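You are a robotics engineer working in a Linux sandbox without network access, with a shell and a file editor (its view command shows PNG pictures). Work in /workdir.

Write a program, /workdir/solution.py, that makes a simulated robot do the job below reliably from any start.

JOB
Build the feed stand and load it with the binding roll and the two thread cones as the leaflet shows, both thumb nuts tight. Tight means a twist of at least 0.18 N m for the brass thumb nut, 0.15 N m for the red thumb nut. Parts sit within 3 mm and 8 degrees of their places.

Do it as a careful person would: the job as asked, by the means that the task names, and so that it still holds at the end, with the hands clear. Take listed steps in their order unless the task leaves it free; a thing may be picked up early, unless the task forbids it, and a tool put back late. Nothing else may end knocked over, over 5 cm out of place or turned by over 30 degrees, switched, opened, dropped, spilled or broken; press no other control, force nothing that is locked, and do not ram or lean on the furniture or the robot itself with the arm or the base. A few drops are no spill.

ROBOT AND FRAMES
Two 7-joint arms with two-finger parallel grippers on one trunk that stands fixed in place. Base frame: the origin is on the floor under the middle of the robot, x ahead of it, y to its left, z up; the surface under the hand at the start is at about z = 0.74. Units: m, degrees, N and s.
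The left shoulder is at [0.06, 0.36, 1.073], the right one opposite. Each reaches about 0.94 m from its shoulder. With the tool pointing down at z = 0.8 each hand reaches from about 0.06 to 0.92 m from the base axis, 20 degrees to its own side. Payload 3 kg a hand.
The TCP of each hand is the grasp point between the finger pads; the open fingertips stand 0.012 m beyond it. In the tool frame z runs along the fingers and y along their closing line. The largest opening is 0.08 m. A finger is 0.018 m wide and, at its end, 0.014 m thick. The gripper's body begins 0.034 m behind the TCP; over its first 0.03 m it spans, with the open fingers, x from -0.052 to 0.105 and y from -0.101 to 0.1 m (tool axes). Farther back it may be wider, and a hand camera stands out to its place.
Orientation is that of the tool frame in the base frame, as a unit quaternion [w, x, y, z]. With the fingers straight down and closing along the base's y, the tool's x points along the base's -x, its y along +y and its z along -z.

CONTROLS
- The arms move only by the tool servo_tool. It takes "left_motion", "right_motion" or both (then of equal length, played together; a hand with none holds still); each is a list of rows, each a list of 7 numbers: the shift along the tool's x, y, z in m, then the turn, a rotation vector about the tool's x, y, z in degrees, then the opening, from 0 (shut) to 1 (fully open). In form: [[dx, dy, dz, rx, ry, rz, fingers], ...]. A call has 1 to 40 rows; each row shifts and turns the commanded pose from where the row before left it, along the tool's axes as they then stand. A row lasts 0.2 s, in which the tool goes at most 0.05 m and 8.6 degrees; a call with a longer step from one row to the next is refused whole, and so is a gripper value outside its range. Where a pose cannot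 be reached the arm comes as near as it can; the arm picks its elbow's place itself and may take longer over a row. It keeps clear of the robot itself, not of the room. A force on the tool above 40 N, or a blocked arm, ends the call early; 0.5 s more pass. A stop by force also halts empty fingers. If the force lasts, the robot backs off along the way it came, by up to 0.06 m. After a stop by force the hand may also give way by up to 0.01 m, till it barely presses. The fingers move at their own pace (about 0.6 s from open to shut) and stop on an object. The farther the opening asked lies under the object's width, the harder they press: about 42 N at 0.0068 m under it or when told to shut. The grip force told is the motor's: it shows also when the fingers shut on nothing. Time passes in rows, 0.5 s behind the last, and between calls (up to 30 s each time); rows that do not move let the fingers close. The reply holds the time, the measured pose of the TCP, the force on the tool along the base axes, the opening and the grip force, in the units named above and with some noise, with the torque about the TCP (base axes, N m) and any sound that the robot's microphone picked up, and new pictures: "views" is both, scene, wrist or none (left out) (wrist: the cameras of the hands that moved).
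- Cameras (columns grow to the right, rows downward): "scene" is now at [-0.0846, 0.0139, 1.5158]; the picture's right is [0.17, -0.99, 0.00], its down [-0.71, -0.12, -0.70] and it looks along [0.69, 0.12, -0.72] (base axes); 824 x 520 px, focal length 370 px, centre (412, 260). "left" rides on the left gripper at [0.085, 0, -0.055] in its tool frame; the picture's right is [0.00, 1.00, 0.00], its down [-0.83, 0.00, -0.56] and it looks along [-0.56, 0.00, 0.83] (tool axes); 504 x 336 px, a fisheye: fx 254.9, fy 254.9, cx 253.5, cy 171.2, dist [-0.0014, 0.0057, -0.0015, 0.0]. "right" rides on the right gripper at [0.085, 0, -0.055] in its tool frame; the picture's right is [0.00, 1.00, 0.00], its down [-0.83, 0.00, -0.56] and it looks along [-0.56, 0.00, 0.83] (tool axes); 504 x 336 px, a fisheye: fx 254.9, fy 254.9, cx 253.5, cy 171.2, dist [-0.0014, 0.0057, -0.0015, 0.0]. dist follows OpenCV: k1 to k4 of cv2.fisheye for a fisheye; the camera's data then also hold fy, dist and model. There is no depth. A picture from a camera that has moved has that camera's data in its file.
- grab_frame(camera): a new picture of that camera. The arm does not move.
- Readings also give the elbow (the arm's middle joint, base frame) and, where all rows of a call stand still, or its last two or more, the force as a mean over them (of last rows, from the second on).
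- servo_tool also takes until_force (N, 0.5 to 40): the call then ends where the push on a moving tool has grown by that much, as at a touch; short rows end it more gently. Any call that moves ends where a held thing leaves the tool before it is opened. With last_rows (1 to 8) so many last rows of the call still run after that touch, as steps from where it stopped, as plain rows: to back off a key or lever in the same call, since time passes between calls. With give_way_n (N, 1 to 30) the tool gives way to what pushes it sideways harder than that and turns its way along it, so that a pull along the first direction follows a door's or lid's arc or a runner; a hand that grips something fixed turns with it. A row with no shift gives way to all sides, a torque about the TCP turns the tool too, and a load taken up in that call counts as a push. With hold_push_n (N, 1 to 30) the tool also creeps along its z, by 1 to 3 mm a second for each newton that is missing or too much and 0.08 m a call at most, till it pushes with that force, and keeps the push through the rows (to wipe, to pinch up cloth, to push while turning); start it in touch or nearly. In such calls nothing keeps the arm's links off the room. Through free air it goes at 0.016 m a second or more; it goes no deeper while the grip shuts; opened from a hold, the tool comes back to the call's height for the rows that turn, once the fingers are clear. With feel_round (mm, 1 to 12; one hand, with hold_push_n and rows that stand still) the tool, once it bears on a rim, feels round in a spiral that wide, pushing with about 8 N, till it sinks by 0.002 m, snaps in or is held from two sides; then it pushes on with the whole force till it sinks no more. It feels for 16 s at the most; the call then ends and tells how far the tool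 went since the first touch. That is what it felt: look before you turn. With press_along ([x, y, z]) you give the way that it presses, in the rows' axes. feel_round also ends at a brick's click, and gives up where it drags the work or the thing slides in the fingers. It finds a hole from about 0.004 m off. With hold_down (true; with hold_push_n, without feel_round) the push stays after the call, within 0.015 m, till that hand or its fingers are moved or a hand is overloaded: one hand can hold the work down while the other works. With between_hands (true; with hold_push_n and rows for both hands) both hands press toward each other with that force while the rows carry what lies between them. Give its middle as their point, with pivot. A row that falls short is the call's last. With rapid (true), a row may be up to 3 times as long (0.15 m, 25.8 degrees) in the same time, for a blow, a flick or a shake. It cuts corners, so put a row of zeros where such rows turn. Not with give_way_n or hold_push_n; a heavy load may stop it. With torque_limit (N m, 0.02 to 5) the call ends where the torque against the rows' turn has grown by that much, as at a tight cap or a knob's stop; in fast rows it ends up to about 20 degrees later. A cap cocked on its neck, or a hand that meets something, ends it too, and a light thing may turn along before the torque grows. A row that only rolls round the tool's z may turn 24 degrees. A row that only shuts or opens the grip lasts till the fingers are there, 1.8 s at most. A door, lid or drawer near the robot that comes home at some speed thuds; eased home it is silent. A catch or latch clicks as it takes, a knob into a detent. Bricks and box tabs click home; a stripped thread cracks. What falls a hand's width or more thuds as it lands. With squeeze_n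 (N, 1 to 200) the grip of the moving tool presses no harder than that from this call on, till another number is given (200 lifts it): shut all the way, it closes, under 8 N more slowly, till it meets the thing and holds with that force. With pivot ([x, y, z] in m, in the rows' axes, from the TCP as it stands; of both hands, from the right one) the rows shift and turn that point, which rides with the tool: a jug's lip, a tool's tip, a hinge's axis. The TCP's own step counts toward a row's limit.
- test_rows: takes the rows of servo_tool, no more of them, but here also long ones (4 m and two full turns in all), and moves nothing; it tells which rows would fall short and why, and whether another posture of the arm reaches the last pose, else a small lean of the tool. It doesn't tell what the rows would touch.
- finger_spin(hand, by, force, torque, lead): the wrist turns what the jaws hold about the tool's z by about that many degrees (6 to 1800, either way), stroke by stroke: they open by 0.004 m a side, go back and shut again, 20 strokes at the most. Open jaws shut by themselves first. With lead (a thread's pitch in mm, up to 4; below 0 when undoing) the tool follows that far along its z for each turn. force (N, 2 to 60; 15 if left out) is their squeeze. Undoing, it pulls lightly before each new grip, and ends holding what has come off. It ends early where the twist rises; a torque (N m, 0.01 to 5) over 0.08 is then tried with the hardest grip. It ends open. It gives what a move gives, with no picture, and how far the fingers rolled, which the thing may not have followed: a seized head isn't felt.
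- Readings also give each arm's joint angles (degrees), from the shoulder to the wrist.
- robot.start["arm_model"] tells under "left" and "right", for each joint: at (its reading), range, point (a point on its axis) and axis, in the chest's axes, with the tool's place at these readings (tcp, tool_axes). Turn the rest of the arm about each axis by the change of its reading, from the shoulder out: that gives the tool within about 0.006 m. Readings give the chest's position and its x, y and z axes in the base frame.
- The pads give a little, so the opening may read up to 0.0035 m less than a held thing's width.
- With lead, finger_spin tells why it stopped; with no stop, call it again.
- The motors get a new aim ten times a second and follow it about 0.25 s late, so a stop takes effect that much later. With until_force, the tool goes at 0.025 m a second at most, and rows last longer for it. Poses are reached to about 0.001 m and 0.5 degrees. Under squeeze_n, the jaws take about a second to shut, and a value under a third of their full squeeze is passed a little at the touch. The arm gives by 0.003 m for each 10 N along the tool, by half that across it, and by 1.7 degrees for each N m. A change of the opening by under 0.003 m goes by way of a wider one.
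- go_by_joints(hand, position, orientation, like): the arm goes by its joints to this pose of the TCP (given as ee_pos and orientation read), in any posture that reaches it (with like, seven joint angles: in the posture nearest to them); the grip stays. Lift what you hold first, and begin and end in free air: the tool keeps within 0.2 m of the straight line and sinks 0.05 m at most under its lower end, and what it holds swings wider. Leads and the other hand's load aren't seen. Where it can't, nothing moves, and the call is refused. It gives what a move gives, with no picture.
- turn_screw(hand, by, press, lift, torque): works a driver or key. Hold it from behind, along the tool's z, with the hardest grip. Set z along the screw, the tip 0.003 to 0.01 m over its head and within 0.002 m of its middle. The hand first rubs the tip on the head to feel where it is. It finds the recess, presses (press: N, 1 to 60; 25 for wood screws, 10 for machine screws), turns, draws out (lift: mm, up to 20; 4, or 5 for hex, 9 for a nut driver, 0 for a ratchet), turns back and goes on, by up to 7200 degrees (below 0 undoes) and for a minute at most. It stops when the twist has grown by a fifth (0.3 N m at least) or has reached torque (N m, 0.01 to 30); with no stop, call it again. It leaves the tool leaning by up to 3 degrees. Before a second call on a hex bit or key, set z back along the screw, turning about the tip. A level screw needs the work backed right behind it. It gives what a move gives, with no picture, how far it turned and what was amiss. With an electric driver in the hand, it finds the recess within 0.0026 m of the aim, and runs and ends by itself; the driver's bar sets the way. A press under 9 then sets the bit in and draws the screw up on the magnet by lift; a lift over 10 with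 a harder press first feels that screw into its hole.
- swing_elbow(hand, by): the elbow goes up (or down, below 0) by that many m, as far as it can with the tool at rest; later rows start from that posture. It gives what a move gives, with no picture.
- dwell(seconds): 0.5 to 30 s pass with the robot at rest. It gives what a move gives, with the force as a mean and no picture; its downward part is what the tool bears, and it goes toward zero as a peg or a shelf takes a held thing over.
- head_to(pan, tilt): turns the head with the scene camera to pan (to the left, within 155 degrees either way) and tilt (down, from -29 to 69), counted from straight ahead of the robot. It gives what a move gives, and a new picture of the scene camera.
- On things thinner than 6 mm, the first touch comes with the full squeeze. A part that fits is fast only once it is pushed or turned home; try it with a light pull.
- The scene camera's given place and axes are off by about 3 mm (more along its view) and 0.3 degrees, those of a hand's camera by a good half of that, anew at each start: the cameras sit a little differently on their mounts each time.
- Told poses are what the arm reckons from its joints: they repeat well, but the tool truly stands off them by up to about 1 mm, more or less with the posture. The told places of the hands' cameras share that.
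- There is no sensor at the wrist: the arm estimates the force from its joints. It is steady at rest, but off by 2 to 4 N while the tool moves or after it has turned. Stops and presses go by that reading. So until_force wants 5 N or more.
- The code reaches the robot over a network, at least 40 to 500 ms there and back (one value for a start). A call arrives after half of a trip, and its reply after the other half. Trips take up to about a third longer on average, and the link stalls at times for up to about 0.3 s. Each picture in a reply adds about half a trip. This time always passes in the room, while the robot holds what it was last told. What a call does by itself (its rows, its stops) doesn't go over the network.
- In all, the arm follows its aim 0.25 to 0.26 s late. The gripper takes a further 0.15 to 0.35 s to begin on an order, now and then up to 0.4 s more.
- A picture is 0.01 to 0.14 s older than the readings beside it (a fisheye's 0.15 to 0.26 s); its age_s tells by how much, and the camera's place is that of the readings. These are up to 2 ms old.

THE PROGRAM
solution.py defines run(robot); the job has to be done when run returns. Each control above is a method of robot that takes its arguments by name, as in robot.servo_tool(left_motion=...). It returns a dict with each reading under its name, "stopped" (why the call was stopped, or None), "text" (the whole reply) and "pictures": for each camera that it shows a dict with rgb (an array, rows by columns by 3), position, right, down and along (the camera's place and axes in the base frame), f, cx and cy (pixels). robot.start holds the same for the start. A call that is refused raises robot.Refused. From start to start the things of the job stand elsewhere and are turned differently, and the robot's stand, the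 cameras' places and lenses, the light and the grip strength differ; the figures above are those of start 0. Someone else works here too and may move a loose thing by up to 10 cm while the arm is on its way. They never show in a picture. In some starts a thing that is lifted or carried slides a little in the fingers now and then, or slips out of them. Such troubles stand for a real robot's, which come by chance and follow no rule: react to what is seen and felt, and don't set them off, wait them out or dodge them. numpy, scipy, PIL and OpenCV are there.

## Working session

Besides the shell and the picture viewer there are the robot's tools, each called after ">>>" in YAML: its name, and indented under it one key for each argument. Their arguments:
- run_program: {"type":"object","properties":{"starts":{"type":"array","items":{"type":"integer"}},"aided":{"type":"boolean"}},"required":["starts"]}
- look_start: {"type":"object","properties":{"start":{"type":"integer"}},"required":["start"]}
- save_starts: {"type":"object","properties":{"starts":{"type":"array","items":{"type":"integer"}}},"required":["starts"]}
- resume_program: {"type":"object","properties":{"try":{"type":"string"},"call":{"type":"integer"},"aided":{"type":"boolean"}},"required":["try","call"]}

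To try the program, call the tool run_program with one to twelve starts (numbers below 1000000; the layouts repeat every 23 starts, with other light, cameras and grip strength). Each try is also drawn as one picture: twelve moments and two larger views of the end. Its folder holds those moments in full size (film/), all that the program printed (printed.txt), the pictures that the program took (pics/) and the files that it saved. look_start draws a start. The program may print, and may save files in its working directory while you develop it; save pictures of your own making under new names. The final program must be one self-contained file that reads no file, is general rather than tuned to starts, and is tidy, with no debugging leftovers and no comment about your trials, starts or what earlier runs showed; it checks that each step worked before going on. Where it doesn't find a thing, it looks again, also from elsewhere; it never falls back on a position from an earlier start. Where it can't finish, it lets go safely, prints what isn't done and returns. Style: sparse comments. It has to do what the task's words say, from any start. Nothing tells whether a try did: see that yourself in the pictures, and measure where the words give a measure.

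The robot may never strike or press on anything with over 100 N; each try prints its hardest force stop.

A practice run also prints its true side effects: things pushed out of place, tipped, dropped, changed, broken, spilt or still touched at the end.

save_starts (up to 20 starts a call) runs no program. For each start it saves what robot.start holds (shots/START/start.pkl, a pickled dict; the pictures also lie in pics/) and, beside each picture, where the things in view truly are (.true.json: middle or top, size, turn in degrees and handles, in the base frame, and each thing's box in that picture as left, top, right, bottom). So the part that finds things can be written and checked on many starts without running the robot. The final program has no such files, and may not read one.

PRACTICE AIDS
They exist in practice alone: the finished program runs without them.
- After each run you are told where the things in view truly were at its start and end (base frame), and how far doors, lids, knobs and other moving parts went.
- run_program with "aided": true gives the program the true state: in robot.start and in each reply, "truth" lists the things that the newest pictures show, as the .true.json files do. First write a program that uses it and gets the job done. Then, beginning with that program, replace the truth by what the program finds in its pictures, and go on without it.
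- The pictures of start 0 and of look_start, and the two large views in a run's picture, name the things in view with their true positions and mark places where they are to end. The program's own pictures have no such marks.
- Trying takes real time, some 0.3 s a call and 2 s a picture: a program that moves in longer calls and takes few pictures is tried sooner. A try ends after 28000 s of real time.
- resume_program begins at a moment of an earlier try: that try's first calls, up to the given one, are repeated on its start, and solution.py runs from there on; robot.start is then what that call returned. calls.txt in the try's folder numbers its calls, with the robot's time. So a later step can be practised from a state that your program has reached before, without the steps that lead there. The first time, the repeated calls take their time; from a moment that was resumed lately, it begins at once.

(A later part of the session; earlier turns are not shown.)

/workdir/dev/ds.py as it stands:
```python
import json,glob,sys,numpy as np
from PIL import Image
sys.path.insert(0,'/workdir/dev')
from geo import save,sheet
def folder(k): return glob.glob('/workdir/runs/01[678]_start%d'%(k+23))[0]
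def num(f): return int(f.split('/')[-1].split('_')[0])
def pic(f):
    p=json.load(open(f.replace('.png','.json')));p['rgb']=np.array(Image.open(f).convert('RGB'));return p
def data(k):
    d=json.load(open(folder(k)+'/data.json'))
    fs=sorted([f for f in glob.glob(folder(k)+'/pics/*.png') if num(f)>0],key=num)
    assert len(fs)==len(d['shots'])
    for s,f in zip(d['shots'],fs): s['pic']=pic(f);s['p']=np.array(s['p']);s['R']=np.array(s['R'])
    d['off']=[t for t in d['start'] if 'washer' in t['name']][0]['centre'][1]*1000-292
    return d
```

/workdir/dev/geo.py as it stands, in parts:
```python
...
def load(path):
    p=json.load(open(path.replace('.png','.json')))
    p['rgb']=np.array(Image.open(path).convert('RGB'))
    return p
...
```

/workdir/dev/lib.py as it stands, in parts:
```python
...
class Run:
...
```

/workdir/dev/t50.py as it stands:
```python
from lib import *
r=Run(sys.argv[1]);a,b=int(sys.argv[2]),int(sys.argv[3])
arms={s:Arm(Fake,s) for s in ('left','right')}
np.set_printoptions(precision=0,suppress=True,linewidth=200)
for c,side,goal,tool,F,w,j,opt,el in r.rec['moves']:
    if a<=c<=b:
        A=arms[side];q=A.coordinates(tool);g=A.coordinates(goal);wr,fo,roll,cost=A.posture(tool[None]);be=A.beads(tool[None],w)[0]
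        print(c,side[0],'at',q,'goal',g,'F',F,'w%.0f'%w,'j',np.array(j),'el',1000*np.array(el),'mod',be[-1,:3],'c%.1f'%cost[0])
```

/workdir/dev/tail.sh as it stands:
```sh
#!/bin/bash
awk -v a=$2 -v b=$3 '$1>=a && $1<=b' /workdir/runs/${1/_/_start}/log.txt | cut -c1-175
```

View /workdir/runs/024_start15/film/07_681s.png

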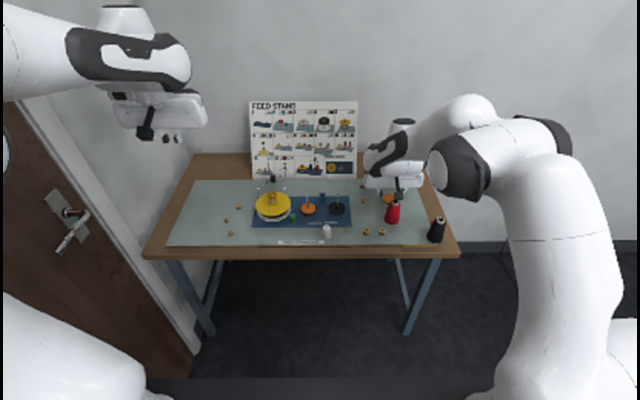

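```bash
cd /workdir/dev; cat > t51.py <<'E'
from lib import *
r=Run(sys.argv[1]);last=None
for i,v in sorted(r.rec['views'].items()):
    for t in v['truth'] or []:
        if sys.argv[2] in t['name']:
            c=(np.round(1000*np.array(t['centre'])).tolist(),t['tilt'])
            if last is None or np.abs(np.subtract(c[0],last[0])).max()>2: print(i,t['name'],c,'prev seen',seen if last else None)
            last=c;seen=i
E
python t51.py 024_15 'red thread'; python t51.py 024_15 'black thread'; grep -n "found" ../runs/024_start15/log.txt | head -22
```

```text
5 small red thread cone ([667.0, -191.0, 797.0], 0) prev seen None
285 small red thread cone ([650.0, -248.0, 797.0], 0) prev seen 283
382 small red thread cone ([588.0, -283.0, 774.0], 97) prev seen 377
392 small red thread cone ([567.0, -266.0, 774.0], 97) prev seen 382
443 small red thread cone ([636.0, -280.0, 773.0], 97) prev seen 431
452 small red thread cone ([678.0, -62.0, 941.0], 1) prev seen 447
454 small red thread cone ([677.0, -59.0, 897.0], 1) prev seen 452
460 small red thread cone ([677.0, -61.0, 838.0], 0) prev seen 454
5 small black thread cone ([568.0, -372.0, 797.0], 0) prev seen None
392 small black thread cone ([568.0, -371.0, 797.0], 0) prev seen 382
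416 small black thread cone ([674.0, 40.0, 941.0], 1) prev seen 411
418 small black thread cone ([675.0, 37.0, 898.0], 1) prev seen 416
424 small black thread cone ([676.0, 38.0, 838.0], 0) prev seen 418
4:  27    81 found yellow flange 0.9 [634.8, 446.3, 751.4] t0 False
5:  27    81 found white flange 0.9 [785.8, 464.1, 751.6] t0 False
6:  27    81 found roll 0.95 [820.1, 297.1, 751.8] t0 False
7:  27    81 found red cone 1.01 [666.9, -191.4, 752.7] t0 False
8:  27    81 found pad 0.99 [746.8, -168.3, 760.8] t0 True
9:  27    81 found pad 0.99 [746.9, -256.4, 760.9] t0 True
10:  27    81 found washer 1.13 [719.8, 291.2, 760.6] t0 True
11:  27    81 found plate 0.72 [835.2, -168.0, 760.7] t0 True
12:  27    81 found plate 0.72 [835.3, -256.3, 760.7] t0 True
13:  27    81 found mast 0.84 [844.9, -338.5, 752.6] t0 True
14:  27    81 found black cone 0.94 [568.0, -372.5, 753.5] t0 False
15:  27    81 found roller 0.87 [592.8, 294.4, 760.8] t0 True
16:  27    81 found guide 0.95 [862.5, 181.1, 762.9] t0 True
17:  27    81 found holder 0.76 [584.7, -23.3, 752.0] t0 False
18:  27    81 found holder 0.76 [933.0, -394.1, 758.8] t95 False
19:  27    81 found brass nut 0.92 [571.4, 105.2, 752.7] t0 False
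20:  27    81 found red nut 0.88 [637.1, -387.8, 745.2] t44 False
21:  27    81 found pin 0.91 [592.8, -155.4, 751.8] t0 True
22:  27    81 found pin 0.9 [592.9, -207.5, 751.9] t0 True
23:  27    81 found spring 0.78 [653.1, 321.5, 760.6] t0 True
225: 375   853 found holder 0.96 [686.9, -348.7, 769.3] t95 False
234: 394   919 found holder 0.94 [650.5, -307.2, 768.7] t95 False
```

```bash
cd /workdir/dev; ./tail.sh 024_15 276 296; python t50.py 024_15 280 290; for s in 0 2 3 4 7 12 13 18 21; do echo == $s; python - <<E
import pickle,numpy as np
rec=pickle.load(open('/workdir/runs/024_start$s/rec.pkl','rb'))
last={};first={}
for i,v in sorted(rec['views'].items()):
    for t in v['truth'] or []:
        n=t['name'];c=np.round(1000*np.array(t['centre']))
        if n in last and np.abs(c-last[n][1]).max()>4 and abs(c[2]-last[n][1][2])<6 and c[2]<800: print(n,last[n],'->',i,c)
        last[n]=(i,c)
E
done
```

```text
 277   626   AIM plate true miss [0.37, 1.03] tool [-0.93, -0.55] believed [-0.09, 0.2] tilt 0
 278   629   entry left 0.7 F [-0.8, 2.4, 0.8] z 850.7 
 280   632   down left 1.0 F [2.6, 0.0, 0.1] z 814.6 
 283   637   onpost plate [0.5, 0.3, -0.3] t0.5 score 0.69 share 0.71 TRUE-est [-0.2, -0.3, 0.9] tilt 0
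 283   637 PLAN pad pad right cost 0.8 pitch 0 from [747.0, -168.0, 761.0] 
 285   644   inspect pad [0.7, 0.3, 0.0] [-0.1, -0.1, 0.0] score 0.98 share 0.26 TRUE-est [-0.4, 0.0, 0.1] tilt 0
 286   647   inspect pad [-0.5, 0.1, 0.4] [-0.0, -0.0, 0.0] score 0.95 share 0.26 TRUE-est [0.0, -0.1, -0.3] tilt 0
 289   652   grip w 50.5 (50.6) F [0.2, -1.0, 0.3] 10.3
 291   657   hold firm [-0.2, 0.1, -0.1] [-0.1, 0.3, 0.0] slid [-0.2, 0.2, -0.1] [-0.2, 0.4, 0.0] [0.23, 0.25]  TRUE-est [0.4, -0.2, -0.5] tilt 0
 291   657   host base [-0.4, -0.2, 0.1] [-0.0, 0.0, -0.0] share 0.83 at [693.9, 60.9, 751.8] t0.1
 291   657   host pin [1.0, 0.1, 0.0] [-0.1, 0.7, -0.0] share 0.59 at [675.7, 38.3, 764.4] t0.5
 293   658   AIM pad true miss [-0.72, 0.49] tool [-0.5, 0.72] believed [-0.08, 0.3] tilt 1
 294   661   entry left 1.2 F [0.8, -1.0, 2.1] z 850.9 
 296   664   down left 1.0 F [-1.1, 0.0, -0.6] z 816.2 
280 r at [678. -62. 815.   9.   2. 100.] goal [677. -61. 815.   9.   2. 100.] F [3. 0. 0.] w59 j [  9.  44.  17.  96.  -4.  40. -76.] el [ 329. -292. 1245.] mod [ 385. -343. 1303.] c0.0
281 r at [678. -62. 815.   9.   2. 100.] goal [678. -62. 815.   9.   2. 100.] F [ 2. -0.  0.] w71 j [  9.  44.  17.  96.  -4.  40. -76.] el [ 329. -292. 1245.] mod [ 385. -343. 1303.] c0.0
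282 r at [678. -62. 835.   9.   2. 100.] goal [678. -62. 835.   9.   2. 100.] F [ 1.  1. -2.] w71 j [  9.  42.  18.  96.  -4.  41. -76.] el [ 323. -294. 1256.] mod [ 377. -344. 1315.] c0.0
283 r at [678. -62. 922.   9.   2. 100.] goal [678. -62. 921.   9.   2. 100.] F [ 1.  1. -0.] w71 j [  7.  34.  20.  96.  -2.  50. -76.] el [ 295. -302. 1293.] mod [ 342. -350. 1359.] c0.0
284 r at [ 589. -372. 1118.    0.   -0.   -0.] goal [ 590. -370. 1120.    0.    0.    0.] F [ 2.  4. -0.] w62 j [ -4.  -5.   2. 117.   1.  68.  -1.] el [ 114. -360. 1395.] mod [ 145. -364. 1472.] c0.0
285 r at [ 745. -167.  839.   -0.    0.  -10.] goal [ 747. -168.  840.   -0.    0.  -10.] F [2. 2. 1.] w62 j [11. 45.  6. 86. -5. 49. 28.] el [ 335. -297. 1237.] mod [ 383. -244. 1302.] c0.0
286 r at [ 748. -168.  798.   -0.    0.   60.] goal [ 747. -168.  798.   -0.   -0.   60.] F [2. 1. 0.] w62 j [  2.  51.  17.  84. -18.  47. -34.] el [ 355. -325. 1209.] mod [ 398. -310. 1276.] c0.0
287 r at [ 747. -168.  790.   -0.   -0.   60.] goal [ 747. -168.  790.   -0.   -0.   60.] F [ 1.  2. -1.] w62 j [  2.  52.  17.  84. -18.  46. -35.] el [ 357. -325. 1205.] mod [ 400. -309. 1272.] c0.0
288 r at [ 747. -168.  770.   -0.   -0.   60.] goal [ 747. -168.  770.   -0.   -0.   60.] F [ 0. -1.  1.] w62 j [  3.  54.  16.  84. -19.  45. -34.] el [ 361. -323. 1194.] mod [ 407. -308. 1259.] c0.0
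289 r at [ 747. -168.  770.   -0.   -0.   60.] goal [ 747. -168.  770.   -0.   -0.   60.] F [ 0. -1.  0.] w50 j [  3.  54.  16.  84. -19.  45. -34.] el [ 361. -323. 1194.] mod [ 407. -308. 1259.] c0.0
290 r at [ 747. -168.  815.   -0.   -0.   60.] goal [ 747. -168.  815.   -0.   -0.   60.] F [ 1. -1. -0.] w50 j [  2.  49.  17.  86. -18.  48. -34.] el [ 350. -326. 1220.] mod [ 392. -310. 1288.] c0.0
== 0
spool pin (5, array([ 593., -155.,  794.])) -> 5 [ 593. -207.  794.]
spool plate (5, array([ 835., -168.,  765.])) -> 5 [ 835. -256.  765.]
orange foam pad (5, array([ 747., -168.,  765.])) -> 5 [ 747. -256.  765.]
spool pin (5, array([ 593., -207.,  794.])) -> 6 [ 593. -155.  794.]
spool plate (5, array([ 835., -256.,  765.])) -> 6 [ 835. -168.  765.]
orange foam pad (5, array([ 747., -256.,  765.])) -> 6 [ 747. -168.  765.]
spool pin (6, array([ 593., -155.,  794.])) -> 6 [ 593. -207.  794.]
spool plate (6, array([ 835., -168.,  765.])) -> 6 [ 835. -256.  765.]
orange foam pad (6, array([ 747., -168.,  765.])) -> 6 [ 747. -256.  765.]
spool pin (6, array([ 593., -207.,  794.])) -> 7 [ 593. -155.  794.]
spool plate (6, array([ 835., -256.,  765.])) -> 7 [ 835. -168.  765.]
orange foam pad (6, array([ 747., -256.,  765.])) -> 7 [ 747. -168.  765.]
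spool pin (7, array([ 593., -155.,  794.])) -> 7 [ 593. -207.  794.]
spool plate (7, array([ 835., -168.,  765.])) -> 7 [ 835. -256.  765.]
orange foam pad (7, array([ 747., -168.,  765.])) -> 7 [ 747. -256.  765.]
spool pin (7, array([ 593., -207.,  794.])) -> 8 [ 593. -155.  794.]
spool plate (7, array([ 835., -256.,  765.])) -> 8 [ 835. -168.  765.]
orange foam pad (7, array([ 747., -256.,  765.])) -> 8 [ 747. -168.  765.]
spool pin (8, array([ 593., -155.,  794.])) -> 8 [ 593. -207.  794.]
spool plate (8, array([ 835., -168.,  765.])) -> 8 [ 835. -256.  765.]
orange foam pad (8, array([ 747., -168.,  765.])) -> 8 [ 747. -256.  765.]
spool pin (8, array([ 593., -207.,  794.])) -> 9 [ 593. -155.  794.]
spool plate (8, array([ 835., -256.,  765.])) -> 9 [ 835. -168.  765.]
orange foam pad (8, array([ 747., -256.,  765.])) -> 9 [ 747. -168.  765.]
spool pin (9, array([ 593., -155.,  794.])) -> 9 [ 593. -207.  794.]
spool plate (9, array([ 835., -168.,  765.])) -> 9 [ 835. -256.  765.]
orange foam pad (9, array([ 747., -168.,  765.])) -> 9 [ 747. -256.  765.]
spool pin (9, array([ 593., -207.,  794.])) -> 10 [ 593. -155.  794.]
spool plate (9, array([ 835., -256.,  765.])) -> 10 [ 835. -168.  765.]
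orange foam pad (9, array([ 747., -256.,  765.])) -> 10 [ 747. -168.  765.]
spool pin (10, array([ 593., -155.,  794.])) -> 10 [ 593. -207.  794.]
spool plate (10, array([ 835., -168.,  765.])) -> 10 [ 835. -256.  765.]
orange foam pad (10, array([ 747., -168.,  765.])) -> 10 [ 747. -256.  765.]
spool pin (10, array([ 593., -207.,  794.])) -> 11 [ 593. -155.  794.]
spool plate (10, array([ 835., -256.,  765.])) -> 11 [ 835. -168.  765.]
orange foam pad (10, array([ 747., -256.,  765.])) -> 11 [ 747. -168.  765.]
spool pin (11, array([ 593., -155.,  794.])) -> 11 [ 593. -207.  794.]
spool plate (11, array([ 835., -168.,  765.])) -> 11 [ 835. -256.  765.]
orange foam pad (11, array([ 747., -168.,  765.])) -> 11 [ 747. -256.  765.]
spool pin (11, array([ 593., -207.,  794.])) -> 12 [ 593. -155.  794.]
spool plate (11, array([ 835., -256.,  765.])) -> 12 [ 835. -168.  765.]
orange foam pad (11, array([ 747., -256.,  765.])) -> 12 [ 747. -168.  765.]
spool pin (12, array([ 593., -155.,  794.])) -> 12 [ 593. -207.  794.]
spool plate (12, array([ 835., -168.,  765.])) -> 12 [ 835. -256.  765.]
orange foam pad (12, array([ 747., -168.,  765.])) -> 12 [ 747. -256.  765.]
spool pin (12, array([ 593., -207.,  794.])) -> 13 [ 593. -155.  794.]
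spool plate (12, array([ 835., -256.,  765.])) -> 13 [ 835. -168.  765.]
orange foam pad (12, array([ 747., -256.,  765.])) -> 13 [ 747. -168.  765.]
spool pin (13, array([ 593., -155.,  794.])) -> 13 [ 593. -207.  794.]
spool plate (13, array([ 835., -168.,  765.])) -> 13 [ 835. -256.  765.]
orange foam pad (13, array([ 747., -168.,  765.])) -> 13 [ 747. -256.  765.]
spool pin (13, array([ 593., -207.,  794.])) -> 14 [ 593. -155.  794.]
spool plate (13, array([ 835., -256.,  765.])) -> 14 [ 835. -168.  765.]
orange foam pad (13, array([ 747., -256.,  765.])) -> 14 [ 747. -168.  765.]
spool pin (14, array([ 593., -155.,  794.])) -> 14 [ 593. -207.  794.]
spool plate (14, array([ 835., -168.,  765.])) -> 14 [ 835. -256.  765.]
orange foam pad (14, array([ 747., -168.,  765.])) -> 14 [ 747. -256.  765.]
spool pin (14, array([ 593., -207.,  794.])) -> 17 [ 593. -155.  794.]
spool plate (14, array([ 835., -256.,  765.])) -> 17 [ 835. -168.  765.]
orange foam pad (14, array([ 747., -256.,  765.])) -> 17 [ 747. -168.  765.]
spool pin (17, array([ 593., -155.,  794.])) -> 17 [ 593. -207.  794.]
spool plate (17, array([ 835., -168.,  765.])) -> 17 [ 835. -256.  765.]
orange foam pad (17, array([ 747., -168.,  765.])) -> 17 [ 747. -256.  765.]
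spool pin (17, array([ 593., -207.,  794.])) -> 18 [ 593. -155.  794.]
spool plate (17, array([ 835., -256.,  765.])) -> 18 [ 835. -168.  765.]
orange foam pad (17, array([ 747., -256.,  765.])) -> 18 [ 747. -168.  765.]
spool pin (18, array([ 593., -155.,  794.])) -> 18 [ 593. -207.  794.]
spool plate (18, array([ 835., -168.,  765.])) -> 18 [ 835. -256.  765.]
orange foam pad (18, array([ 747., -168.,  765.])) -> 18 [ 747. -256.  765.]
spool pin (18, array([ 593., -207.,  794.])) -> 19 [ 593. -155.  794.]
spool plate (18, array([ 835., -256.,  765.])) -> 19 [ 835. -168.  765.]
orange foam pad (18, array([ 747., -256.,  765.])) -> 19 [ 747. -168.  765.]
spool pin (19, array([ 593., -155.,  794.])) -> 19 [ 593. -207.  794.]
spool plate (19, array([ 835., -168.,  765.])) -> 19 [ 835. -256.  765.]
orange foam pad (19, array([ 747., -168.,  765.])) -> 19 [ 747. -256.  765.]
spool pin (19, array([ 593., -207.,  794.])) -> 20 [ 593. -155.  794.]
spool plate (19, array([ 835., -256.,  765.])) -> 20 [ 835. -168.  765.]
orange foam pad (19, array([ 747., -256.,  765.])) -> 20 [ 747. -168.  765.]
spool pin (20, array([ 593., -155.,  794.])) -> 20 [ 593. -207.  794.]
spool plate (20, array([ 835., -168.,  765.])) -> 20 [ 835. -256.  765.]
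orange foam pad (20, array([ 747., -168.,  765.])) -> 20 [ 747. -256.  765.]
spool pin (20, array([ 593., -207.,  794.])) -> 21 [ 593. -155.  794.]
spool plate (20, array([ 835., -256.,  765.])) -> 21 [ 835. -168.  765.]
orange foam pad (20, array([ 747., -256.,  765.])) -> 21 [ 747. -168.  765.]
spool pin (21, array([ 593., -155.,  794.])) -> 21 [ 593. -207.  794.]
spool plate (21, array([ 835., -168.,  765.])) -> 21 [ 835. -256.  765.]
orange foam pad (21, array([ 747., -168.,  765.])) -> 21 [ 747. -256.  765.]
spool pin (21, array([ 593., -207.,  794.])) -> 22 [ 593. -155.  794.]
spool plate (21, array([ 835., -256.,  765.])) -> 22 [ 835. -168.  765.]
orange foam pad (21, array([ 747., -256.,  765.])) -> 22 [ 747. -168.  765.]
spool pin (22, array([ 593., -155.,  794.])) -> 22 [ 593. -207.  794.]
spool plate (22, array([ 835., -168.,  765.])) -> 22 [ 835. -256.  765.]
orange foam pad (22, array([ 747., -168.,  765.])) -> 22 [ 747. -256.  765.]
spool pin (22, array([ 593., -207.,  794.])) -> 23 [ 593. -155.  794.]
spool plate (22, array([ 835., -256.,  765.])) -> 23 [ 835. -168.  765.]
orange foam pad (22, array([ 747., -256.,  765.])) -> 23 [ 747. -168.  765.]
spool pin (23, array([ 593., -155.,  794.])) -> 23 [ 593. -207.  794.]
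spool plate (23, array([ 835., -168.,  765.])) -> 23 [ 835. -256.  765.]
orange foam pad (23, array([ 747., -168.,  765.])) -> 23 [ 747. -256.  765.]
spool pin (23, array([ 593., -207.,  794.])) -> 24 [ 593. -155.  794.]
spool plate (23, array([ 835., -256.,  765.])) -> 24 [ 835. -168.  765.]
orange foam pad (23, array([ 747., -256.,  765.])) -> 24 [ 747. -168.  765.]
spool pin (24, array([ 593., -155.,  794.])) -> 24 [ 593. -207.  794.]
spool plate (24, array([ 835., -168.,  765.])) -> 24 [ 835. -256.  765.]
orange foam pad (24, array([ 747., -168.,  765.])) -> 24 [ 747. -256.  765.]
spool pin (24, array([ 593., -207.,  794.])) -> 25 [ 593. -155.  794.]
spool plate (24, array([ 835., -256.,  765.])) -> 25 [ 835. -168.  765.]
orange foam pad (24, array([ 747., -256.,  765.])) -> 25 [ 747. -168.  765.]
spool pin (25, array([ 593., -155.,  794.])) -> 25 [ 593. -207.  794.]
spool plate (25, array([ 835., -168.,  765.])) -> 25 [ 835. -256.  765.]
orange foam pad (25, array([ 747., -168.,  765.])) -> 25 [ 747. -256.  765.]
spool pin (25, array([ 593., -207.,  794.])) -> 28 [ 593. -155.  794.]
spool plate (25, array([ 835., -256.,  765.])) -> 28 [ 835. -168.  765.]
orange foam pad (25, array([ 747., -256.,  765.])) -> 28 [ 747. -168.  765.]
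spool pin (28, array([ 593., -155.,  794.])) -> 28 [ 593. -207.  794.]
spool plate (28, array([ 835., -168.,  765.])) -> 28 [ 835. -256.  765.]
orange foam pad (28, array([ 747., -168.,  765.])) -> 28 [ 747. -256.  765.]
spool pin (28, array([ 593., -207.,  794.])) -> 29 [ 593. -155.  794.]
spool plate (28, array([ 835., -256.,  765.])) -> 29 [ 835. -168.  765.]
orange foam pad (28, array([ 747., -256.,  765.])) -> 29 [ 747. -168.  765.]
spool pin (29, array([ 593., -155.,  794.])) -> 29 [ 593. -207.  794.]
spool plate (29, array([ 835., -168.,  765.])) -> 29 [ 835. -256.  765.]
orange foam pad (29, array([ 747., -168.,  765.])) -> 29 [ 747. -256.  765.]
spool pin (29, array([ 593., -207.,  794.])) -> 34 [ 593. -155.  794.]
spool plate (29, array([ 835., -256.,  765.])) -> 34 [ 835. -168.  765.]
orange foam pad (29, array([ 747., -256.,  765.])) -> 34 [ 747. -168.  765.]
spool pin (34, array([ 593., -155.,  794.])) -> 34 [ 593. -207.  794.]
spool plate (34, array([ 835., -168.,  765.])) -> 34 [ 835. -256.  765.]
orange foam pad (34, array([ 747., -168.,  765.])) -> 34 [ 747. -256.  765.]
spool pin (34, array([ 593., -207.,  794.])) -> 36 [ 593. -155.  794.]
spool plate (34, array([ 835., -256.,  765.])) -> 36 [ 835. -168.  765.]
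orange foam pad (34, array([ 747., -256.,  765.])) -> 36 [ 747. -168.  765.]
spool pin (36, array([ 593., -155.,  794.])) -> 36 [ 593. -207.  794.]
spool plate (36, array([ 835., -168.,  765.])) -> 36 [ 835. -256.  765.]
orange foam pad (36, array([ 747., -168.,  765.])) -> 36 [ 747. -256.  765.]
spool pin (36, array([ 593., -207.,  794.])) -> 42 [ 593. -155.  794.]
spool plate (36, array([ 835., -256.,  765.])) -> 42 [ 835. -168.  765.]
orange foam pad (36, array([ 747., -256.,  765.])) -> 42 [ 747. -168.  765.]
spool pin (42, array([ 593., -155.,  794.])) -> 42 [ 593. -207.  794.]
spool plate (42, array([ 835., -168.,  765.])) -> 42 [ 835. -256.  765.]
orange foam pad (42, array([ 747., -168.,  765.])) -> 42 [ 747. -256.  765.]
spool pin (42, array([ 593., -207.,  794.])) -> 43 [ 593. -155.  794.]
spool plate (42, array([ 835., -256.,  765.])) -> 43 [ 835. -168.  765.]
orange foam pad (42, array([ 747., -256.,  765.])) -> 43 [ 747. -168.  765.]
spool pin (43, array([ 593., -155.,  794.])) -> 43 [ 593. -207.  794.]
spool plate (43, array([ 835., -168.,  765.])) -> 43 [ 835. -256.  765.]
orange foam pad (43, array([ 747., -168.,  765.])) -> 43 [ 747. -256.  765.]
spool pin (43, array([ 593., -207.,  794.])) -> 44 [ 593. -155.  794.]
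spool plate (43, array([ 835., -256.,  765.])) -> 44 [ 835. -168.  765.]
orange foam pad (43, array([ 747., -256.,  765.])) -> 44 [ 747. -168.  765.]
spool pin (44, array([ 593., -155.,  794.])) -> 44 [ 593. -207.  794.]
spool plate (44, array([ 835., -168.,  765.])) -> 44 [ 835. -256.  765.]
orange foam pad (44, array([ 747., -168.,  765.])) -> 44 [ 747. -256.  765.]
spool pin (44, array([ 593., -207.,  794.])) -> 49 [ 593. -155.  794.]
spool plate (44, array([ 835., -256.,  765.])) -> 49 [ 835. -168.  765.]
orange foam pad (44, array([ 747., -256.,  765.])) -> 49 [ 747. -168.  765.]
spool pin (49, array([ 593., -155.,  794.])) -> 49 [ 593. -207.  794.]
spool plate (49, array([ 835., -168.,  765.])) -> 49 [ 835. -256.  765.]
orange foam pad (49, array([ 747., -168.,  765.])) -> 49 [ 747. -256.  765.]
< truncated lines 186-5940 >
...60., 786.])) -> 308 [676.  38. 786.]
spool plate (308, array([676.,  38., 786.])) -> 309 [677. -60. 786.]
spool plate (309, array([677., -60., 786.])) -> 309 [676.  38. 786.]
spool plate (309, array([676.,  38., 786.])) -> 310 [677. -60. 786.]
spool plate (310, array([677., -60., 786.])) -> 310 [676.  38. 786.]
spool plate (310, array([676.,  38., 786.])) -> 318 [677. -60. 786.]
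spool plate (318, array([677., -60., 786.])) -> 318 [676.  38. 786.]
spool plate (318, array([676.,  38., 786.])) -> 319 [677. -60. 786.]
spool plate (319, array([677., -60., 786.])) -> 319 [676.  38. 786.]
spool plate (319, array([676.,  38., 786.])) -> 320 [677. -60. 786.]
spool plate (320, array([677., -60., 786.])) -> 320 [676.  38. 786.]
spool plate (320, array([676.,  38., 786.])) -> 321 [677. -60. 786.]
spool plate (321, array([677., -60., 786.])) -> 321 [676.  38. 786.]
spool plate (321, array([676.,  38., 786.])) -> 322 [677. -60. 786.]
spool plate (322, array([677., -60., 786.])) -> 322 [676.  38. 786.]
spool plate (322, array([676.,  38., 786.])) -> 323 [677. -60. 786.]
spool plate (323, array([677., -60., 786.])) -> 323 [676.  38. 786.]
spool plate (323, array([676.,  38., 786.])) -> 328 [677. -60. 786.]
spool plate (328, array([677., -60., 786.])) -> 328 [676.  38. 786.]
spool plate (328, array([676.,  38., 786.])) -> 330 [677. -60. 786.]
spool plate (330, array([677., -60., 786.])) -> 330 [676.  38. 786.]
spool plate (330, array([676.,  38., 786.])) -> 336 [677. -60. 786.]
spool plate (336, array([677., -60., 786.])) -> 336 [676.  38. 786.]
orange foam pad (336, array([676.,  38., 789.])) -> 336 [677. -60. 789.]
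spool plate (336, array([676.,  38., 786.])) -> 338 [677. -60. 786.]
orange foam pad (336, array([677., -60., 789.])) -> 338 [676.  38. 789.]
spool plate (338, array([677., -60., 786.])) -> 338 [676.  38. 786.]
orange foam pad (338, array([676.,  38., 789.])) -> 338 [677. -60. 789.]
spool plate (338, array([676.,  38., 786.])) -> 339 [677. -60. 786.]
orange foam pad (338, array([677., -60., 789.])) -> 339 [676.  38. 789.]
spool plate (339, array([677., -60., 786.])) -> 339 [676.  38. 786.]
orange foam pad (339, array([676.,  38., 789.])) -> 339 [677. -60. 789.]
spool plate (339, array([676.,  38., 786.])) -> 341 [677. -60. 786.]
orange foam pad (339, array([677., -60., 789.])) -> 341 [676.  38. 789.]
spool plate (341, array([677., -60., 786.])) -> 341 [676.  38. 786.]
orange foam pad (341, array([676.,  38., 789.])) -> 341 [677. -60. 789.]
spool plate (341, array([676.,  38., 786.])) -> 343 [677. -60. 786.]
orange foam pad (341, array([677., -60., 789.])) -> 343 [676.  38. 789.]
spool plate (343, array([677., -60., 786.])) -> 343 [676.  38. 786.]
orange foam pad (343, array([676.,  38., 789.])) -> 343 [677. -60. 789.]
spool plate (343, array([676.,  38., 786.])) -> 344 [677. -60. 786.]
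orange foam pad (343, array([677., -60., 789.])) -> 344 [676.  38. 789.]
spool plate (344, array([677., -60., 786.])) -> 344 [676.  38. 786.]
orange foam pad (344, array([676.,  38., 789.])) -> 344 [677. -60. 789.]
spool plate (344, array([676.,  38., 786.])) -> 346 [677. -60. 786.]
orange foam pad (344, array([677., -60., 789.])) -> 346 [676.  38. 789.]
spool plate (346, array([677., -60., 786.])) -> 346 [676.  38. 786.]
orange foam pad (346, array([676.,  38., 789.])) -> 346 [677. -60. 789.]
spool plate (346, array([676.,  38., 786.])) -> 347 [677. -60. 786.]
orange foam pad (346, array([677., -60., 789.])) -> 347 [676.  38. 789.]
spool plate (347, array([677., -60., 786.])) -> 347 [676.  38. 786.]
orange foam pad (347, array([676.,  38., 789.])) -> 347 [677. -60. 789.]
spool plate (347, array([676.,  38., 786.])) -> 352 [677. -60. 786.]
orange foam pad (347, array([677., -60., 789.])) -> 352 [676.  38. 789.]
spool plate (352, array([677., -60., 786.])) -> 352 [676.  38. 786.]
orange foam pad (352, array([676.,  38., 789.])) -> 352 [677. -60. 789.]
spool plate (352, array([676.,  38., 786.])) -> 354 [677. -60. 786.]
orange foam pad (352, array([677., -60., 789.])) -> 354 [676.  38. 789.]
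spool plate (354, array([677., -60., 786.])) -> 354 [676.  38. 786.]
orange foam pad (354, array([676.,  38., 789.])) -> 354 [677. -60. 789.]
spool plate (354, array([676.,  38., 786.])) -> 360 [677. -60. 786.]
orange foam pad (354, array([677., -60., 789.])) -> 360 [676.  38. 789.]
spool plate (360, array([677., -60., 786.])) -> 360 [676.  38. 786.]
orange foam pad (360, array([676.,  38., 789.])) -> 360 [677. -60. 789.]
spool plate (360, array([676.,  38., 786.])) -> 363 [677. -60. 786.]
orange foam pad (360, array([677., -60., 789.])) -> 363 [676.  38. 789.]
spool plate (363, array([677., -60., 786.])) -> 363 [676.  38. 786.]
orange foam pad (363, array([676.,  38., 789.])) -> 363 [677. -60. 789.]
spool plate (363, array([676.,  38., 786.])) -> 364 [677. -60. 786.]
orange foam pad (363, array([677., -60., 789.])) -> 364 [676.  38. 789.]
spool plate (364, array([677., -60., 786.])) -> 364 [676.  38. 786.]
orange foam pad (364, array([676.,  38., 789.])) -> 364 [677. -60. 789.]
spool plate (364, array([676.,  38., 786.])) -> 369 [677. -60. 786.]
orange foam pad (364, array([677., -60., 789.])) -> 369 [676.  38. 789.]
spool plate (369, array([677., -60., 786.])) -> 369 [676.  38. 786.]
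orange foam pad (369, array([676.,  38., 789.])) -> 369 [677. -60. 789.]
spool plate (369, array([676.,  38., 786.])) -> 374 [677. -60. 786.]
orange foam pad (369, array([677., -60., 789.])) -> 374 [676.  38. 789.]
spool plate (374, array([677., -60., 786.])) -> 374 [676.  38. 786.]
orange foam pad (374, array([676.,  38., 789.])) -> 374 [677. -60. 789.]
spool plate (374, array([676.,  38., 786.])) -> 376 [677. -60. 786.]
orange foam pad (374, array([677., -60., 789.])) -> 376 [676.  38. 789.]
spool plate (376, array([677., -60., 786.])) -> 376 [676.  38. 786.]
orange foam pad (376, array([676.,  38., 789.])) -> 376 [677. -60. 789.]
spool plate (376, array([676.,  38., 786.])) -> 377 [677. -60. 786.]
orange foam pad (376, array([677., -60., 789.])) -> 377 [676.  38. 789.]
spool plate (377, array([677., -60., 786.])) -> 377 [676.  38. 786.]
orange foam pad (377, array([676.,  38., 789.])) -> 377 [677. -60. 789.]
spool plate (377, array([676.,  38., 786.])) -> 382 [677. -60. 786.]
orange foam pad (377, array([677., -60., 789.])) -> 382 [676.  38. 789.]
spool plate (382, array([677., -60., 786.])) -> 382 [676.  38. 786.]
orange foam pad (382, array([676.,  38., 789.])) -> 382 [677. -60. 789.]
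spool plate (382, array([676.,  38., 786.])) -> 384 [677. -60. 786.]
orange foam pad (382, array([677., -60., 789.])) -> 384 [676.  38. 789.]
spool plate (384, array([677., -60., 786.])) -> 384 [676.  38. 786.]
orange foam pad (384, array([676.,  38., 789.])) -> 384 [677. -60. 789.]
spool plate (384, array([676.,  38., 786.])) -> 390 [677. -60. 786.]
orange foam pad (384, array([677., -60., 789.])) -> 390 [676.  38. 789.]
spool plate (390, array([677., -60., 786.])) -> 390 [676.  38. 786.]
orange foam pad (390, array([676.,  38., 789.])) -> 390 [677. -60. 789.]
spool plate (390, array([676.,  38., 786.])) -> 391 [677. -60. 786.]
orange foam pad (390, array([677., -60., 789.])) -> 391 [676.  38. 789.]
spool plate (391, array([677., -60., 786.])) -> 391 [676.  38. 786.]
orange foam pad (391, array([676.,  38., 789.])) -> 391 [677. -60. 789.]
spool plate (391, array([676.,  38., 786.])) -> 392 [677. -60. 786.]
orange foam pad (391, array([677., -60., 789.])) -> 392 [676.  38. 789.]
spool plate (392, array([677., -60., 786.])) -> 392 [676.  38. 786.]
orange foam pad (392, array([676.,  38., 789.])) -> 392 [677. -60. 789.]
spool plate (392, array([676.,  38., 786.])) -> 397 [677. -60. 786.]
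orange foam pad (392, array([677., -60., 789.])) -> 397 [676.  38. 789.]
spool plate (397, array([677., -60., 786.])) -> 397 [676.  38. 786.]
orange foam pad (397, array([676.,  38., 789.])) -> 397 [677. -60. 789.]
spool plate (397, array([676.,  38., 786.])) -> 399 [677. -60. 786.]
orange foam pad (397, array([677., -60., 789.])) -> 399 [676.  38. 789.]
spool plate (399, array([677., -60., 786.])) -> 399 [676.  38. 786.]
orange foam pad (399, array([676.,  38., 789.])) -> 399 [677. -60. 789.]
spool plate (399, array([676.,  38., 786.])) -> 405 [677. -60. 786.]
orange foam pad (399, array([677., -60., 789.])) -> 405 [677.  38. 789.]
spool plate (405, array([677., -60., 786.])) -> 405 [676.  38. 786.]
orange foam pad (405, array([677.,  38., 789.])) -> 405 [677. -60. 789.]
spool plate (405, array([676.,  38., 786.])) -> 407 [677. -60. 786.]
orange foam pad (405, array([677., -60., 789.])) -> 407 [677.  38. 789.]
spool plate (407, array([677., -60., 786.])) -> 407 [676.  38. 786.]
orange foam pad (407, array([677.,  38., 789.])) -> 407 [677. -60. 789.]
spool plate (407, array([676.,  38., 786.])) -> 408 [677. -60. 786.]
orange foam pad (407, array([677., -60., 789.])) -> 408 [677.  38. 789.]
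spool plate (408, array([677., -60., 786.])) -> 408 [676.  38. 786.]
orange foam pad (408, array([677.,  38., 789.])) -> 408 [677. -60. 789.]
spool plate (408, array([676.,  38., 786.])) -> 413 [677. -60. 786.]
orange foam pad (408, array([677., -60., 789.])) -> 413 [677.  38. 789.]
spool plate (413, array([677., -60., 786.])) -> 413 [676.  38. 786.]
orange foam pad (413, array([677.,  38., 789.])) -> 413 [677. -60. 789.]
spool plate (413, array([676.,  38., 786.])) -> 415 [677. -60. 786.]
orange foam pad (413, array([677., -60., 789.])) -> 415 [677.  38. 789.]
spool plate (415, array([677., -60., 786.])) -> 415 [676.  38. 786.]
orange foam pad (415, array([677.,  38., 789.])) -> 415 [677. -60. 789.]
spool plate (415, array([676.,  38., 786.])) -> 421 [677. -60. 786.]
orange foam pad (415, array([677., -60., 789.])) -> 421 [677.  38. 789.]
spool plate (421, array([677., -60., 786.])) -> 421 [676.  38. 786.]
orange foam pad (421, array([677.,  38., 789.])) -> 421 [677. -60. 789.]
spool plate (421, array([676.,  38., 786.])) -> 422 [677. -60. 786.]
orange foam pad (421, array([677., -60., 789.])) -> 422 [677.  38. 789.]
spool plate (422, array([677., -60., 786.])) -> 422 [676.  38. 786.]
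orange foam pad (422, array([677.,  38., 789.])) -> 422 [677. -60. 789.]
spool plate (422, array([676.,  38., 786.])) -> 423 [677. -60. 786.]
orange foam pad (422, array([677., -60., 789.])) -> 423 [677.  38. 789.]
spool plate (423, array([677., -60., 786.])) -> 423 [676.  38. 786.]
orange foam pad (423, array([677.,  38., 789.])) -> 423 [677. -60. 789.]
spool plate (423, array([676.,  38., 786.])) -> 428 [677. -60. 786.]
orange foam pad (423, array([677., -60., 789.])) -> 428 [677.  38. 789.]
spool plate (428, array([677., -60., 786.])) -> 428 [676.  38. 786.]
orange foam pad (428, array([677.,  38., 789.])) -> 428 [677. -60. 789.]
spool plate (428, array([676.,  38., 786.])) -> 431 [677. -60. 786.]
orange foam pad (428, array([677., -60., 789.])) -> 431 [677.  38. 789.]
spool plate (431, array([677., -60., 786.])) -> 431 [676.  38. 786.]
orange foam pad (431, array([677.,  38., 789.])) -> 431 [677. -60. 789.]
spool plate (431, array([676.,  38., 786.])) -> 438 [677. -60. 786.]
orange foam pad (431, array([677., -60., 789.])) -> 438 [677.  38. 789.]
spool plate (438, array([677., -60., 786.])) -> 438 [676.  38. 786.]
orange foam pad (438, array([677.,  38., 789.])) -> 438 [677. -60. 789.]
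spool plate (438, array([676.,  38., 786.])) -> 440 [677. -60. 786.]
orange foam pad (438, array([677., -60., 789.])) -> 440 [677.  38. 789.]
spool plate (440, array([677., -60., 786.])) -> 440 [676.  38. 786.]
orange foam pad (440, array([677.,  38., 789.])) -> 440 [677. -60. 789.]
spool plate (440, array([676.,  38., 786.])) -> 441 [677. -60. 786.]
orange foam pad (440, array([677., -60., 789.])) -> 441 [677.  38. 789.]
spool plate (441, array([677., -60., 786.])) -> 441 [676.  38. 786.]
orange foam pad (441, array([677.,  38., 789.])) -> 441 [677. -60. 789.]
spool plate (441, array([676.,  38., 786.])) -> 446 [677. -60. 786.]
orange foam pad (441, array([677., -60., 789.])) -> 446 [677.  38. 789.]
spool plate (446, array([677., -60., 786.])) -> 446 [676.  38. 786.]
orange foam pad (446, array([677.,  38., 789.])) -> 446 [677. -60. 789.]
spool plate (446, array([676.,  38., 786.])) -> 453 [677. -60. 786.]
orange foam pad (446, array([677., -60., 789.])) -> 453 [677.  38. 789.]
spool plate (453, array([677., -60., 786.])) -> 453 [676.  38. 786.]
orange foam pad (453, array([677.,  38., 789.])) -> 453 [677. -60. 789.]
spool plate (453, array([676.,  38., 786.])) -> 455 [677. -60. 786.]
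orange foam pad (453, array([677., -60., 789.])) -> 455 [677.  38. 789.]
spool plate (455, array([677., -60., 786.])) -> 455 [676.  38. 786.]
orange foam pad (455, array([677.,  38., 789.])) -> 455 [677. -60. 789.]
spool plate (455, array([676.,  38., 786.])) -> 456 [677. -60. 786.]
orange foam pad (455, array([677., -60., 789.])) -> 456 [677.  38. 789.]
spool plate (456, array([677., -60., 786.])) -> 456 [676.  38. 786.]
orange foam pad (456, array([677.,  38., 789.])) -> 456 [677. -60. 789.]
spool plate (456, array([676.,  38., 786.])) -> 461 [677. -60. 786.]
orange foam pad (456, array([677., -60., 789.])) -> 461 [677.  38. 789.]
spool plate (461, array([677., -60., 786.])) -> 461 [676.  38. 786.]
orange foam pad (461, array([677.,  38., 789.])) -> 461 [677. -60. 789.]
spool plate (461, array([676.,  38., 786.])) -> 479 [677. -60. 786.]
orange foam pad (461, array([677., -60., 789.])) -> 479 [677.  38. 789.]
spool plate (479, array([677., -60., 786.])) -> 479 [676.  38. 786.]
orange foam pad (479, array([677.,  38., 789.])) -> 479 [677. -60. 789.]
spool plate (479, array([676.,  38., 786.])) -> 495 [677. -60. 786.]
orange foam pad (479, array([677., -60., 789.])) -> 495 [677.  38. 789.]
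spool plate (495, array([677., -60., 786.])) -> 495 [676.  38. 786.]
orange foam pad (495, array([677.,  38., 789.])) -> 495 [677. -60. 789.]
spool plate (495, array([676.,  38., 786.])) -> 506 [677. -60. 786.]
orange foam pad (495, array([677., -60., 789.])) -> 506 [677.  38. 789.]
spool plate (506, array([677., -60., 786.])) -> 506 [676.  38. 786.]
orange foam pad (506, array([677.,  38., 789.])) -> 506 [677. -60. 789.]
spool plate (506, array([676.,  38., 786.])) -> 517 [677. -60. 786.]
orange foam pad (506, array([677., -60., 789.])) -> 517 [677.  38. 789.]
spool plate (517, array([677., -60., 786.])) -> 517 [676.  38. 786.]
orange foam pad (517, array([677.,  38., 789.])) -> 517 [677. -60. 789.]
spool plate (517, array([676.,  38., 786.])) -> 528 [677. -60. 786.]
orange foam pad (517, array([677., -60., 789.])) -> 528 [677.  38. 789.]
spool plate (528, array([677., -60., 786.])) -> 528 [676.  38. 786.]
orange foam pad (528, array([677.,  38., 789.])) -> 528 [677. -60. 789.]
spool plate (528, array([676.,  38., 786.])) -> 547 [677. -60. 786.]
orange foam pad (528, array([677., -60., 789.])) -> 547 [677.  38. 789.]
spool plate (547, array([677., -60., 786.])) -> 547 [676.  38. 786.]
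orange foam pad (547, array([677.,  38., 789.])) -> 547 [677. -60. 789.]
```

```bash
cd /workdir/dev; python - <<E | head -40
import pickle,numpy as np
for s in (0,2,3,4,7,12,13,15,18,21):
  rec=pickle.load(open('/workdir/runs/024_start%d/rec.pkl'%s,'rb'))
  known={}
  for i,v in sorted(rec['views'].items()):
    for t in v['truth'] or []:
        n=t['name'];c=np.round(1000*np.array(t['centre']));L=known.setdefault(n,[])
        if not any(np.abs(c-k).max()<5 for k in L):
            L.append(c)
            if i>27 and c[2]<800 and not (abs(c[0]-695)<75 and c[2]>765 and -120<c[1]<230): print(s,i,n,c,t['tilt'],'first',L[0] if len(L)<3 else L[:2])
E
```

```text
7 352 small black thread cone [ 665. -180.  797.] 0 first [array([ 912., -200.,  785.]), array([ 665., -181.,  849.])]
13 339 cone holder [ 585. -280.  772.] 0 first [array([ 904., -202.,  765.]), array([ 819., -418.,  760.])]
15 285 small red thread cone [ 650. -248.  797.] 0 first [ 667. -191.  797.]
15 365 cone holder [ 699. -364.  767.] 96 first [array([585., -23., 772.]), array([ 920., -386.,  755.])]
15 370 cone holder [ 676. -332.  767.] 96 first [array([585., -23., 772.]), array([ 920., -386.,  755.])]
15 382 cone holder [ 682. -352.  767.] 96 first [array([585., -23., 772.]), array([ 920., -386.,  755.])]
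15 382 small red thread cone [ 588. -283.  774.] 97 first [array([ 667., -191.,  797.]), array([ 650., -248.,  797.])]
15 392 cone holder [ 663. -323.  767.] 96 first [array([585., -23., 772.]), array([ 920., -386.,  755.])]
15 392 small red thread cone [ 567. -266.  774.] 97 first [array([ 667., -191.,  797.]), array([ 650., -248.,  797.])]
15 443 small red thread cone [ 636. -280.  773.] 97 first [array([ 667., -191.,  797.]), array([ 650., -248.,  797.])]
18 90 small binding roll [794. 348. 764.] 0 first [820. 298. 764.]
18 352 small black thread cone [ 674. -199.  797.] 0 first [array([ 826., -419.,  785.]), array([ 675., -199.,  848.])]
18 391 cone holder [ 820. -249.  775.] 72 first [array([854., -87., 772.]), array([ 923., -354.,  755.])]
18 396 cone holder [ 789. -203.  772.] 0 first [array([854., -87., 772.]), array([ 923., -354.,  755.])]
21 81 small binding roll [821. 315. 764.] 0 first [820. 298. 764.]
21 318 orange foam pad [ 742. -240.  764.] 20 first [array([ 747., -168.,  765.]), array([ 747., -256.,  765.])]
21 339 cone holder [581.   1. 772.] 0 first [array([ 927., -297.,  760.]), array([556., -46., 772.])]
```

```bash
cd /workdir/runs; for s in 2 13 15; do echo == $s; n=$(grep -n "red nut would not" 024_start$s/log.txt | head -1 | cut -d: -f1); sed -n "$((n-22)),$((n))p" 024_start$s/log.txt | grep -v "host base" | cut -c1-150; done
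```

```text
== 2
 385   864   inspect mast [-0.4, 0.6, 0.4] [0.3, 0.2, -1.1] score 0.75 share 0.13 
 388   868   grip w 11.9 (12.0) F [0.9, 1.4, -0.4] 21.7
 390   874   hold firm [0.4, 0.1, -0.4] [0.0, 0.2, 0.0] slid [-4.6, 0.1, -2.1] [0.1, -2.4, 0.0] [0.24, 0.23]  
 392   878   entry left 0.9 F [-0.6, -1.3, -0.1] z 946.3 
 394   881   down left 2.5 F [1.0, 0.8, 1.0] z 923.3 
 397   886   onpost mast [-0.3, -0.4, -0.6] t0.3 score 0.54 share 0.60 
 397   886 PLAN guide guide left cost 2.1 pitch 25 from [864.0, 133.0, 762.0] 
 400   895   inspect guide [0.0, 0.3, 1.2] [1.7, -1.9, -0.0] score 0.72 share 0.16 
 401   898   inspect guide [0.0, -0.2, 0.1] [0.0, -0.4, -0.0] score 0.75 share 0.12 
 404   903   grip w 19.7 (20.0) F [1.6, 1.4, 1.8] 22.0
 406   908   hold firm [0.2, 0.1, -0.2] [0.0, 0.2, 0.0] slid [1.7, 0.1, -1.2] [-0.1, 0.3, 0.0] [0.06, 0.1]  
 406   908   host mast [-1.0, 0.1, 0.0] [-0.0, -0.3, 0.1] share 0.76 at [740.2, -61.2, 763.4] t0.3
 408   913   entry left 1.0 F [2.7, -1.5, -0.7] z 946.5 
 410   915   down left 3.7 F [-1.1, 0.6, 5.0] z 936.2 
 413   920   onpost guide [0.3, 0.3, 0.6] t0.4 score 0.72 share 0.70 
 413   920 PLAN red nut red nut right cost 6.7 pitch 25 from [826.0, -132.0, 752.0] to [675.0, -220.0, 752.0]
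 415   931   inspect red nut [0.4, 0.5, -0.4] [-0.0, 0.0, -0.0] score 0.90 share 0.13 
 416   934   inspect red nut [-0.9, -0.3, 0.7] [-0.1, 0.1, 0.0] score 0.83 share 0.11 
 419   939   grip w 24.8 (25.0) F [-1.1, -1.0, 1.4] 21.7
 421   946   hold firm [-0.7, 0.0, -0.7] [0.0, -0.0, -0.0] slid [-2.9, -0.0, 4.1] [0.0, 10.5, -0.0] [0.0, 0.07] SLID 
 421   946 TROUBLE the red nut would not go to its place
== 13
 386   850   inspect mast [-0.2, -0.2, 0.1] [0.0, -0.0, -0.1] score 0.73 share 0.12 
 389   854   grip w 11.8 (12.0) F [-0.6, -0.3, 0.7] 32.6
 391   860   hold firm [-1.4, 0.4, 0.1] [-0.1, -0.4, 0.0] slid [-1.0, 0.4, -1.8] [-0.1, 0.0, 0.0] [0.25, 0.23]  
 393   864   entry left 0.8 F [0.6, 1.6, -1.0] z 946.0 
 395   867   down left 1.2 F [0.4, 1.6, 3.0] z 921.8 
 398   872   onpost mast [-0.4, -0.1, 0.6] t0.4 score 0.56 share 0.64 
 398   872 PLAN guide guide left cost 1.9 pitch 17 from [863.0, 182.0, 763.0] 
 400   879   inspect guide [-0.0, 0.4, 0.1] [1.6, -1.3, -0.2] score 0.66 share 0.13 
 401   882   inspect guide [0.2, 0.2, 0.6] [-0.8, -0.5, 0.5] score 0.71 share 0.12 
 404   886   grip w 19.7 (20.0) F [-1.0, -0.1, -0.6] 22.6
 406   891   hold firm [0.2, -0.1, 0.1] [-0.0, 0.1, -0.0] slid [2.8, -0.1, -1.8] [-0.1, -0.1, 0.0] [0.05, 0.08]  
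 406   891   host mast [-1.3, -0.0, 0.0] [0.0, -0.5, -0.0] share 0.72 at [740.6, -10.6, 764.8] t0.2
 408   895   entry left 1.3 F [1.2, -1.3, 1.1] z 948.7 
 410   898   down left 1.6 F [-0.4, -0.5, 1.7] z 936.0 
 413   902   onpost guide [0.2, -0.0, 1.6] t0.3 score 0.63 share 0.61 
 413   902 PLAN red nut red nut right cost 7.2 pitch 25 from [845.0, -109.0, 752.0] to [675.0, -170.0, 752.0]
 415   912   inspect red nut [0.2, 0.2, -0.3] [-0.0, 0.0, 0.0] score 0.89 share 0.14 
 416   916   inspect red nut [-0.2, 0.0, 0.1] [-0.1, 0.1, 0.0] score 0.83 share 0.12 
 419   920   grip w 24.6 (25.0) F [0.0, -1.2, -0.6] 18.9
 421   927   hold firm [-0.1, -0.0, -0.0] [0.0, -0.0, -0.0] slid [-1.8, 0.0, 3.9] [0.0, 10.0, -0.0] [-0.02, 0.05] SLID 
 421   927 TROUBLE the red nut would not go to its place
== 15
 487  1155   entry left 0.6 F [-0.1, 2.3, -1.4] z 947.4 
 489  1157   down left 2.7 F [2.2, -1.3, 3.8] z 936.8 
 492  1162   onpost guide [0.1, 0.2, 0.0] t0.4 score 0.63 share 0.69 
 492  1162 PLAN red nut red nut right cost 1.6 pitch 0 from [637.0, -388.0, 745.0] 
 494  1171   inspect red nut [-1.0, -1.9, -0.3] [2.6, -0.9, -0.5] score 0.76 share 0.04 
 495  1174   inspect red nut [0.5, 0.2, 0.2] [1.8, -2.3, -1.4] score 0.63 share 0.03 
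 498  1178   grip w 24.5 (25.0) F [0.4, 0.9, -0.3] 20.1
 500  1185   hold firm [-0.1, -0.1, -0.1] [0.0, 0.0, 0.0] slid [-10.6, 0.3, 12.4] [-0.1, -20.5, -0.0] [-0.04, 0.01]  
 500  1185   host mast [1.9, -0.0, -0.0] [0.0, 0.6, -0.1] share 0.65 at [739.7, -11.2, 764.1] t0.3
 502  1188   touch left 9.4 F [0.6, 0.7, 1.0] z 971.3 stop
 503  1190   hold firm [-0.2, 0.1, -0.1] [-0.0, -0.1, -0.0] slid [0.1, 0.1, 1.0] [0.0, 13.6, -0.0] [-0.03, 0.03]  
 503  1190   host mast [-0.0, 0.6, -0.0] [-0.2, -0.0, 0.1] share 0.66 at [739.6, -11.1, 764.2] t0.5
 505  1193   touch left 8.4 F [-1.4, 2.8, 1.7] z 970.2 stop
 507  1196   touch left 8.3 F [-1.8, 0.0, 0.9] z 970.2 stop
 509  1198   touch left 8.2 F [0.0, -0.3, 3.0] z 970.1 stop
 511  1201   touch left 8.0 F [-1.1, -1.1, 1.8] z 969.9 stop
 513  1204   touch left 8.0 F [0.0, -1.6, 3.1] z 969.9 stop
 514  1205   hold firm [0.1, 0.0, 0.1] [0.0, 0.0, -0.0] slid [2.8, 0.0, -1.8] [0.1, 18.8, -0.0] [-0.02, 0.05] SLID 
 514  1205   host mast [0.3, -0.3, -0.0] [0.1, 0.1, 0.0] share 0.65 at [739.7, -11.2, 764.2] t0.4
 514  1205 TROUBLE the red nut would not go to its place
```

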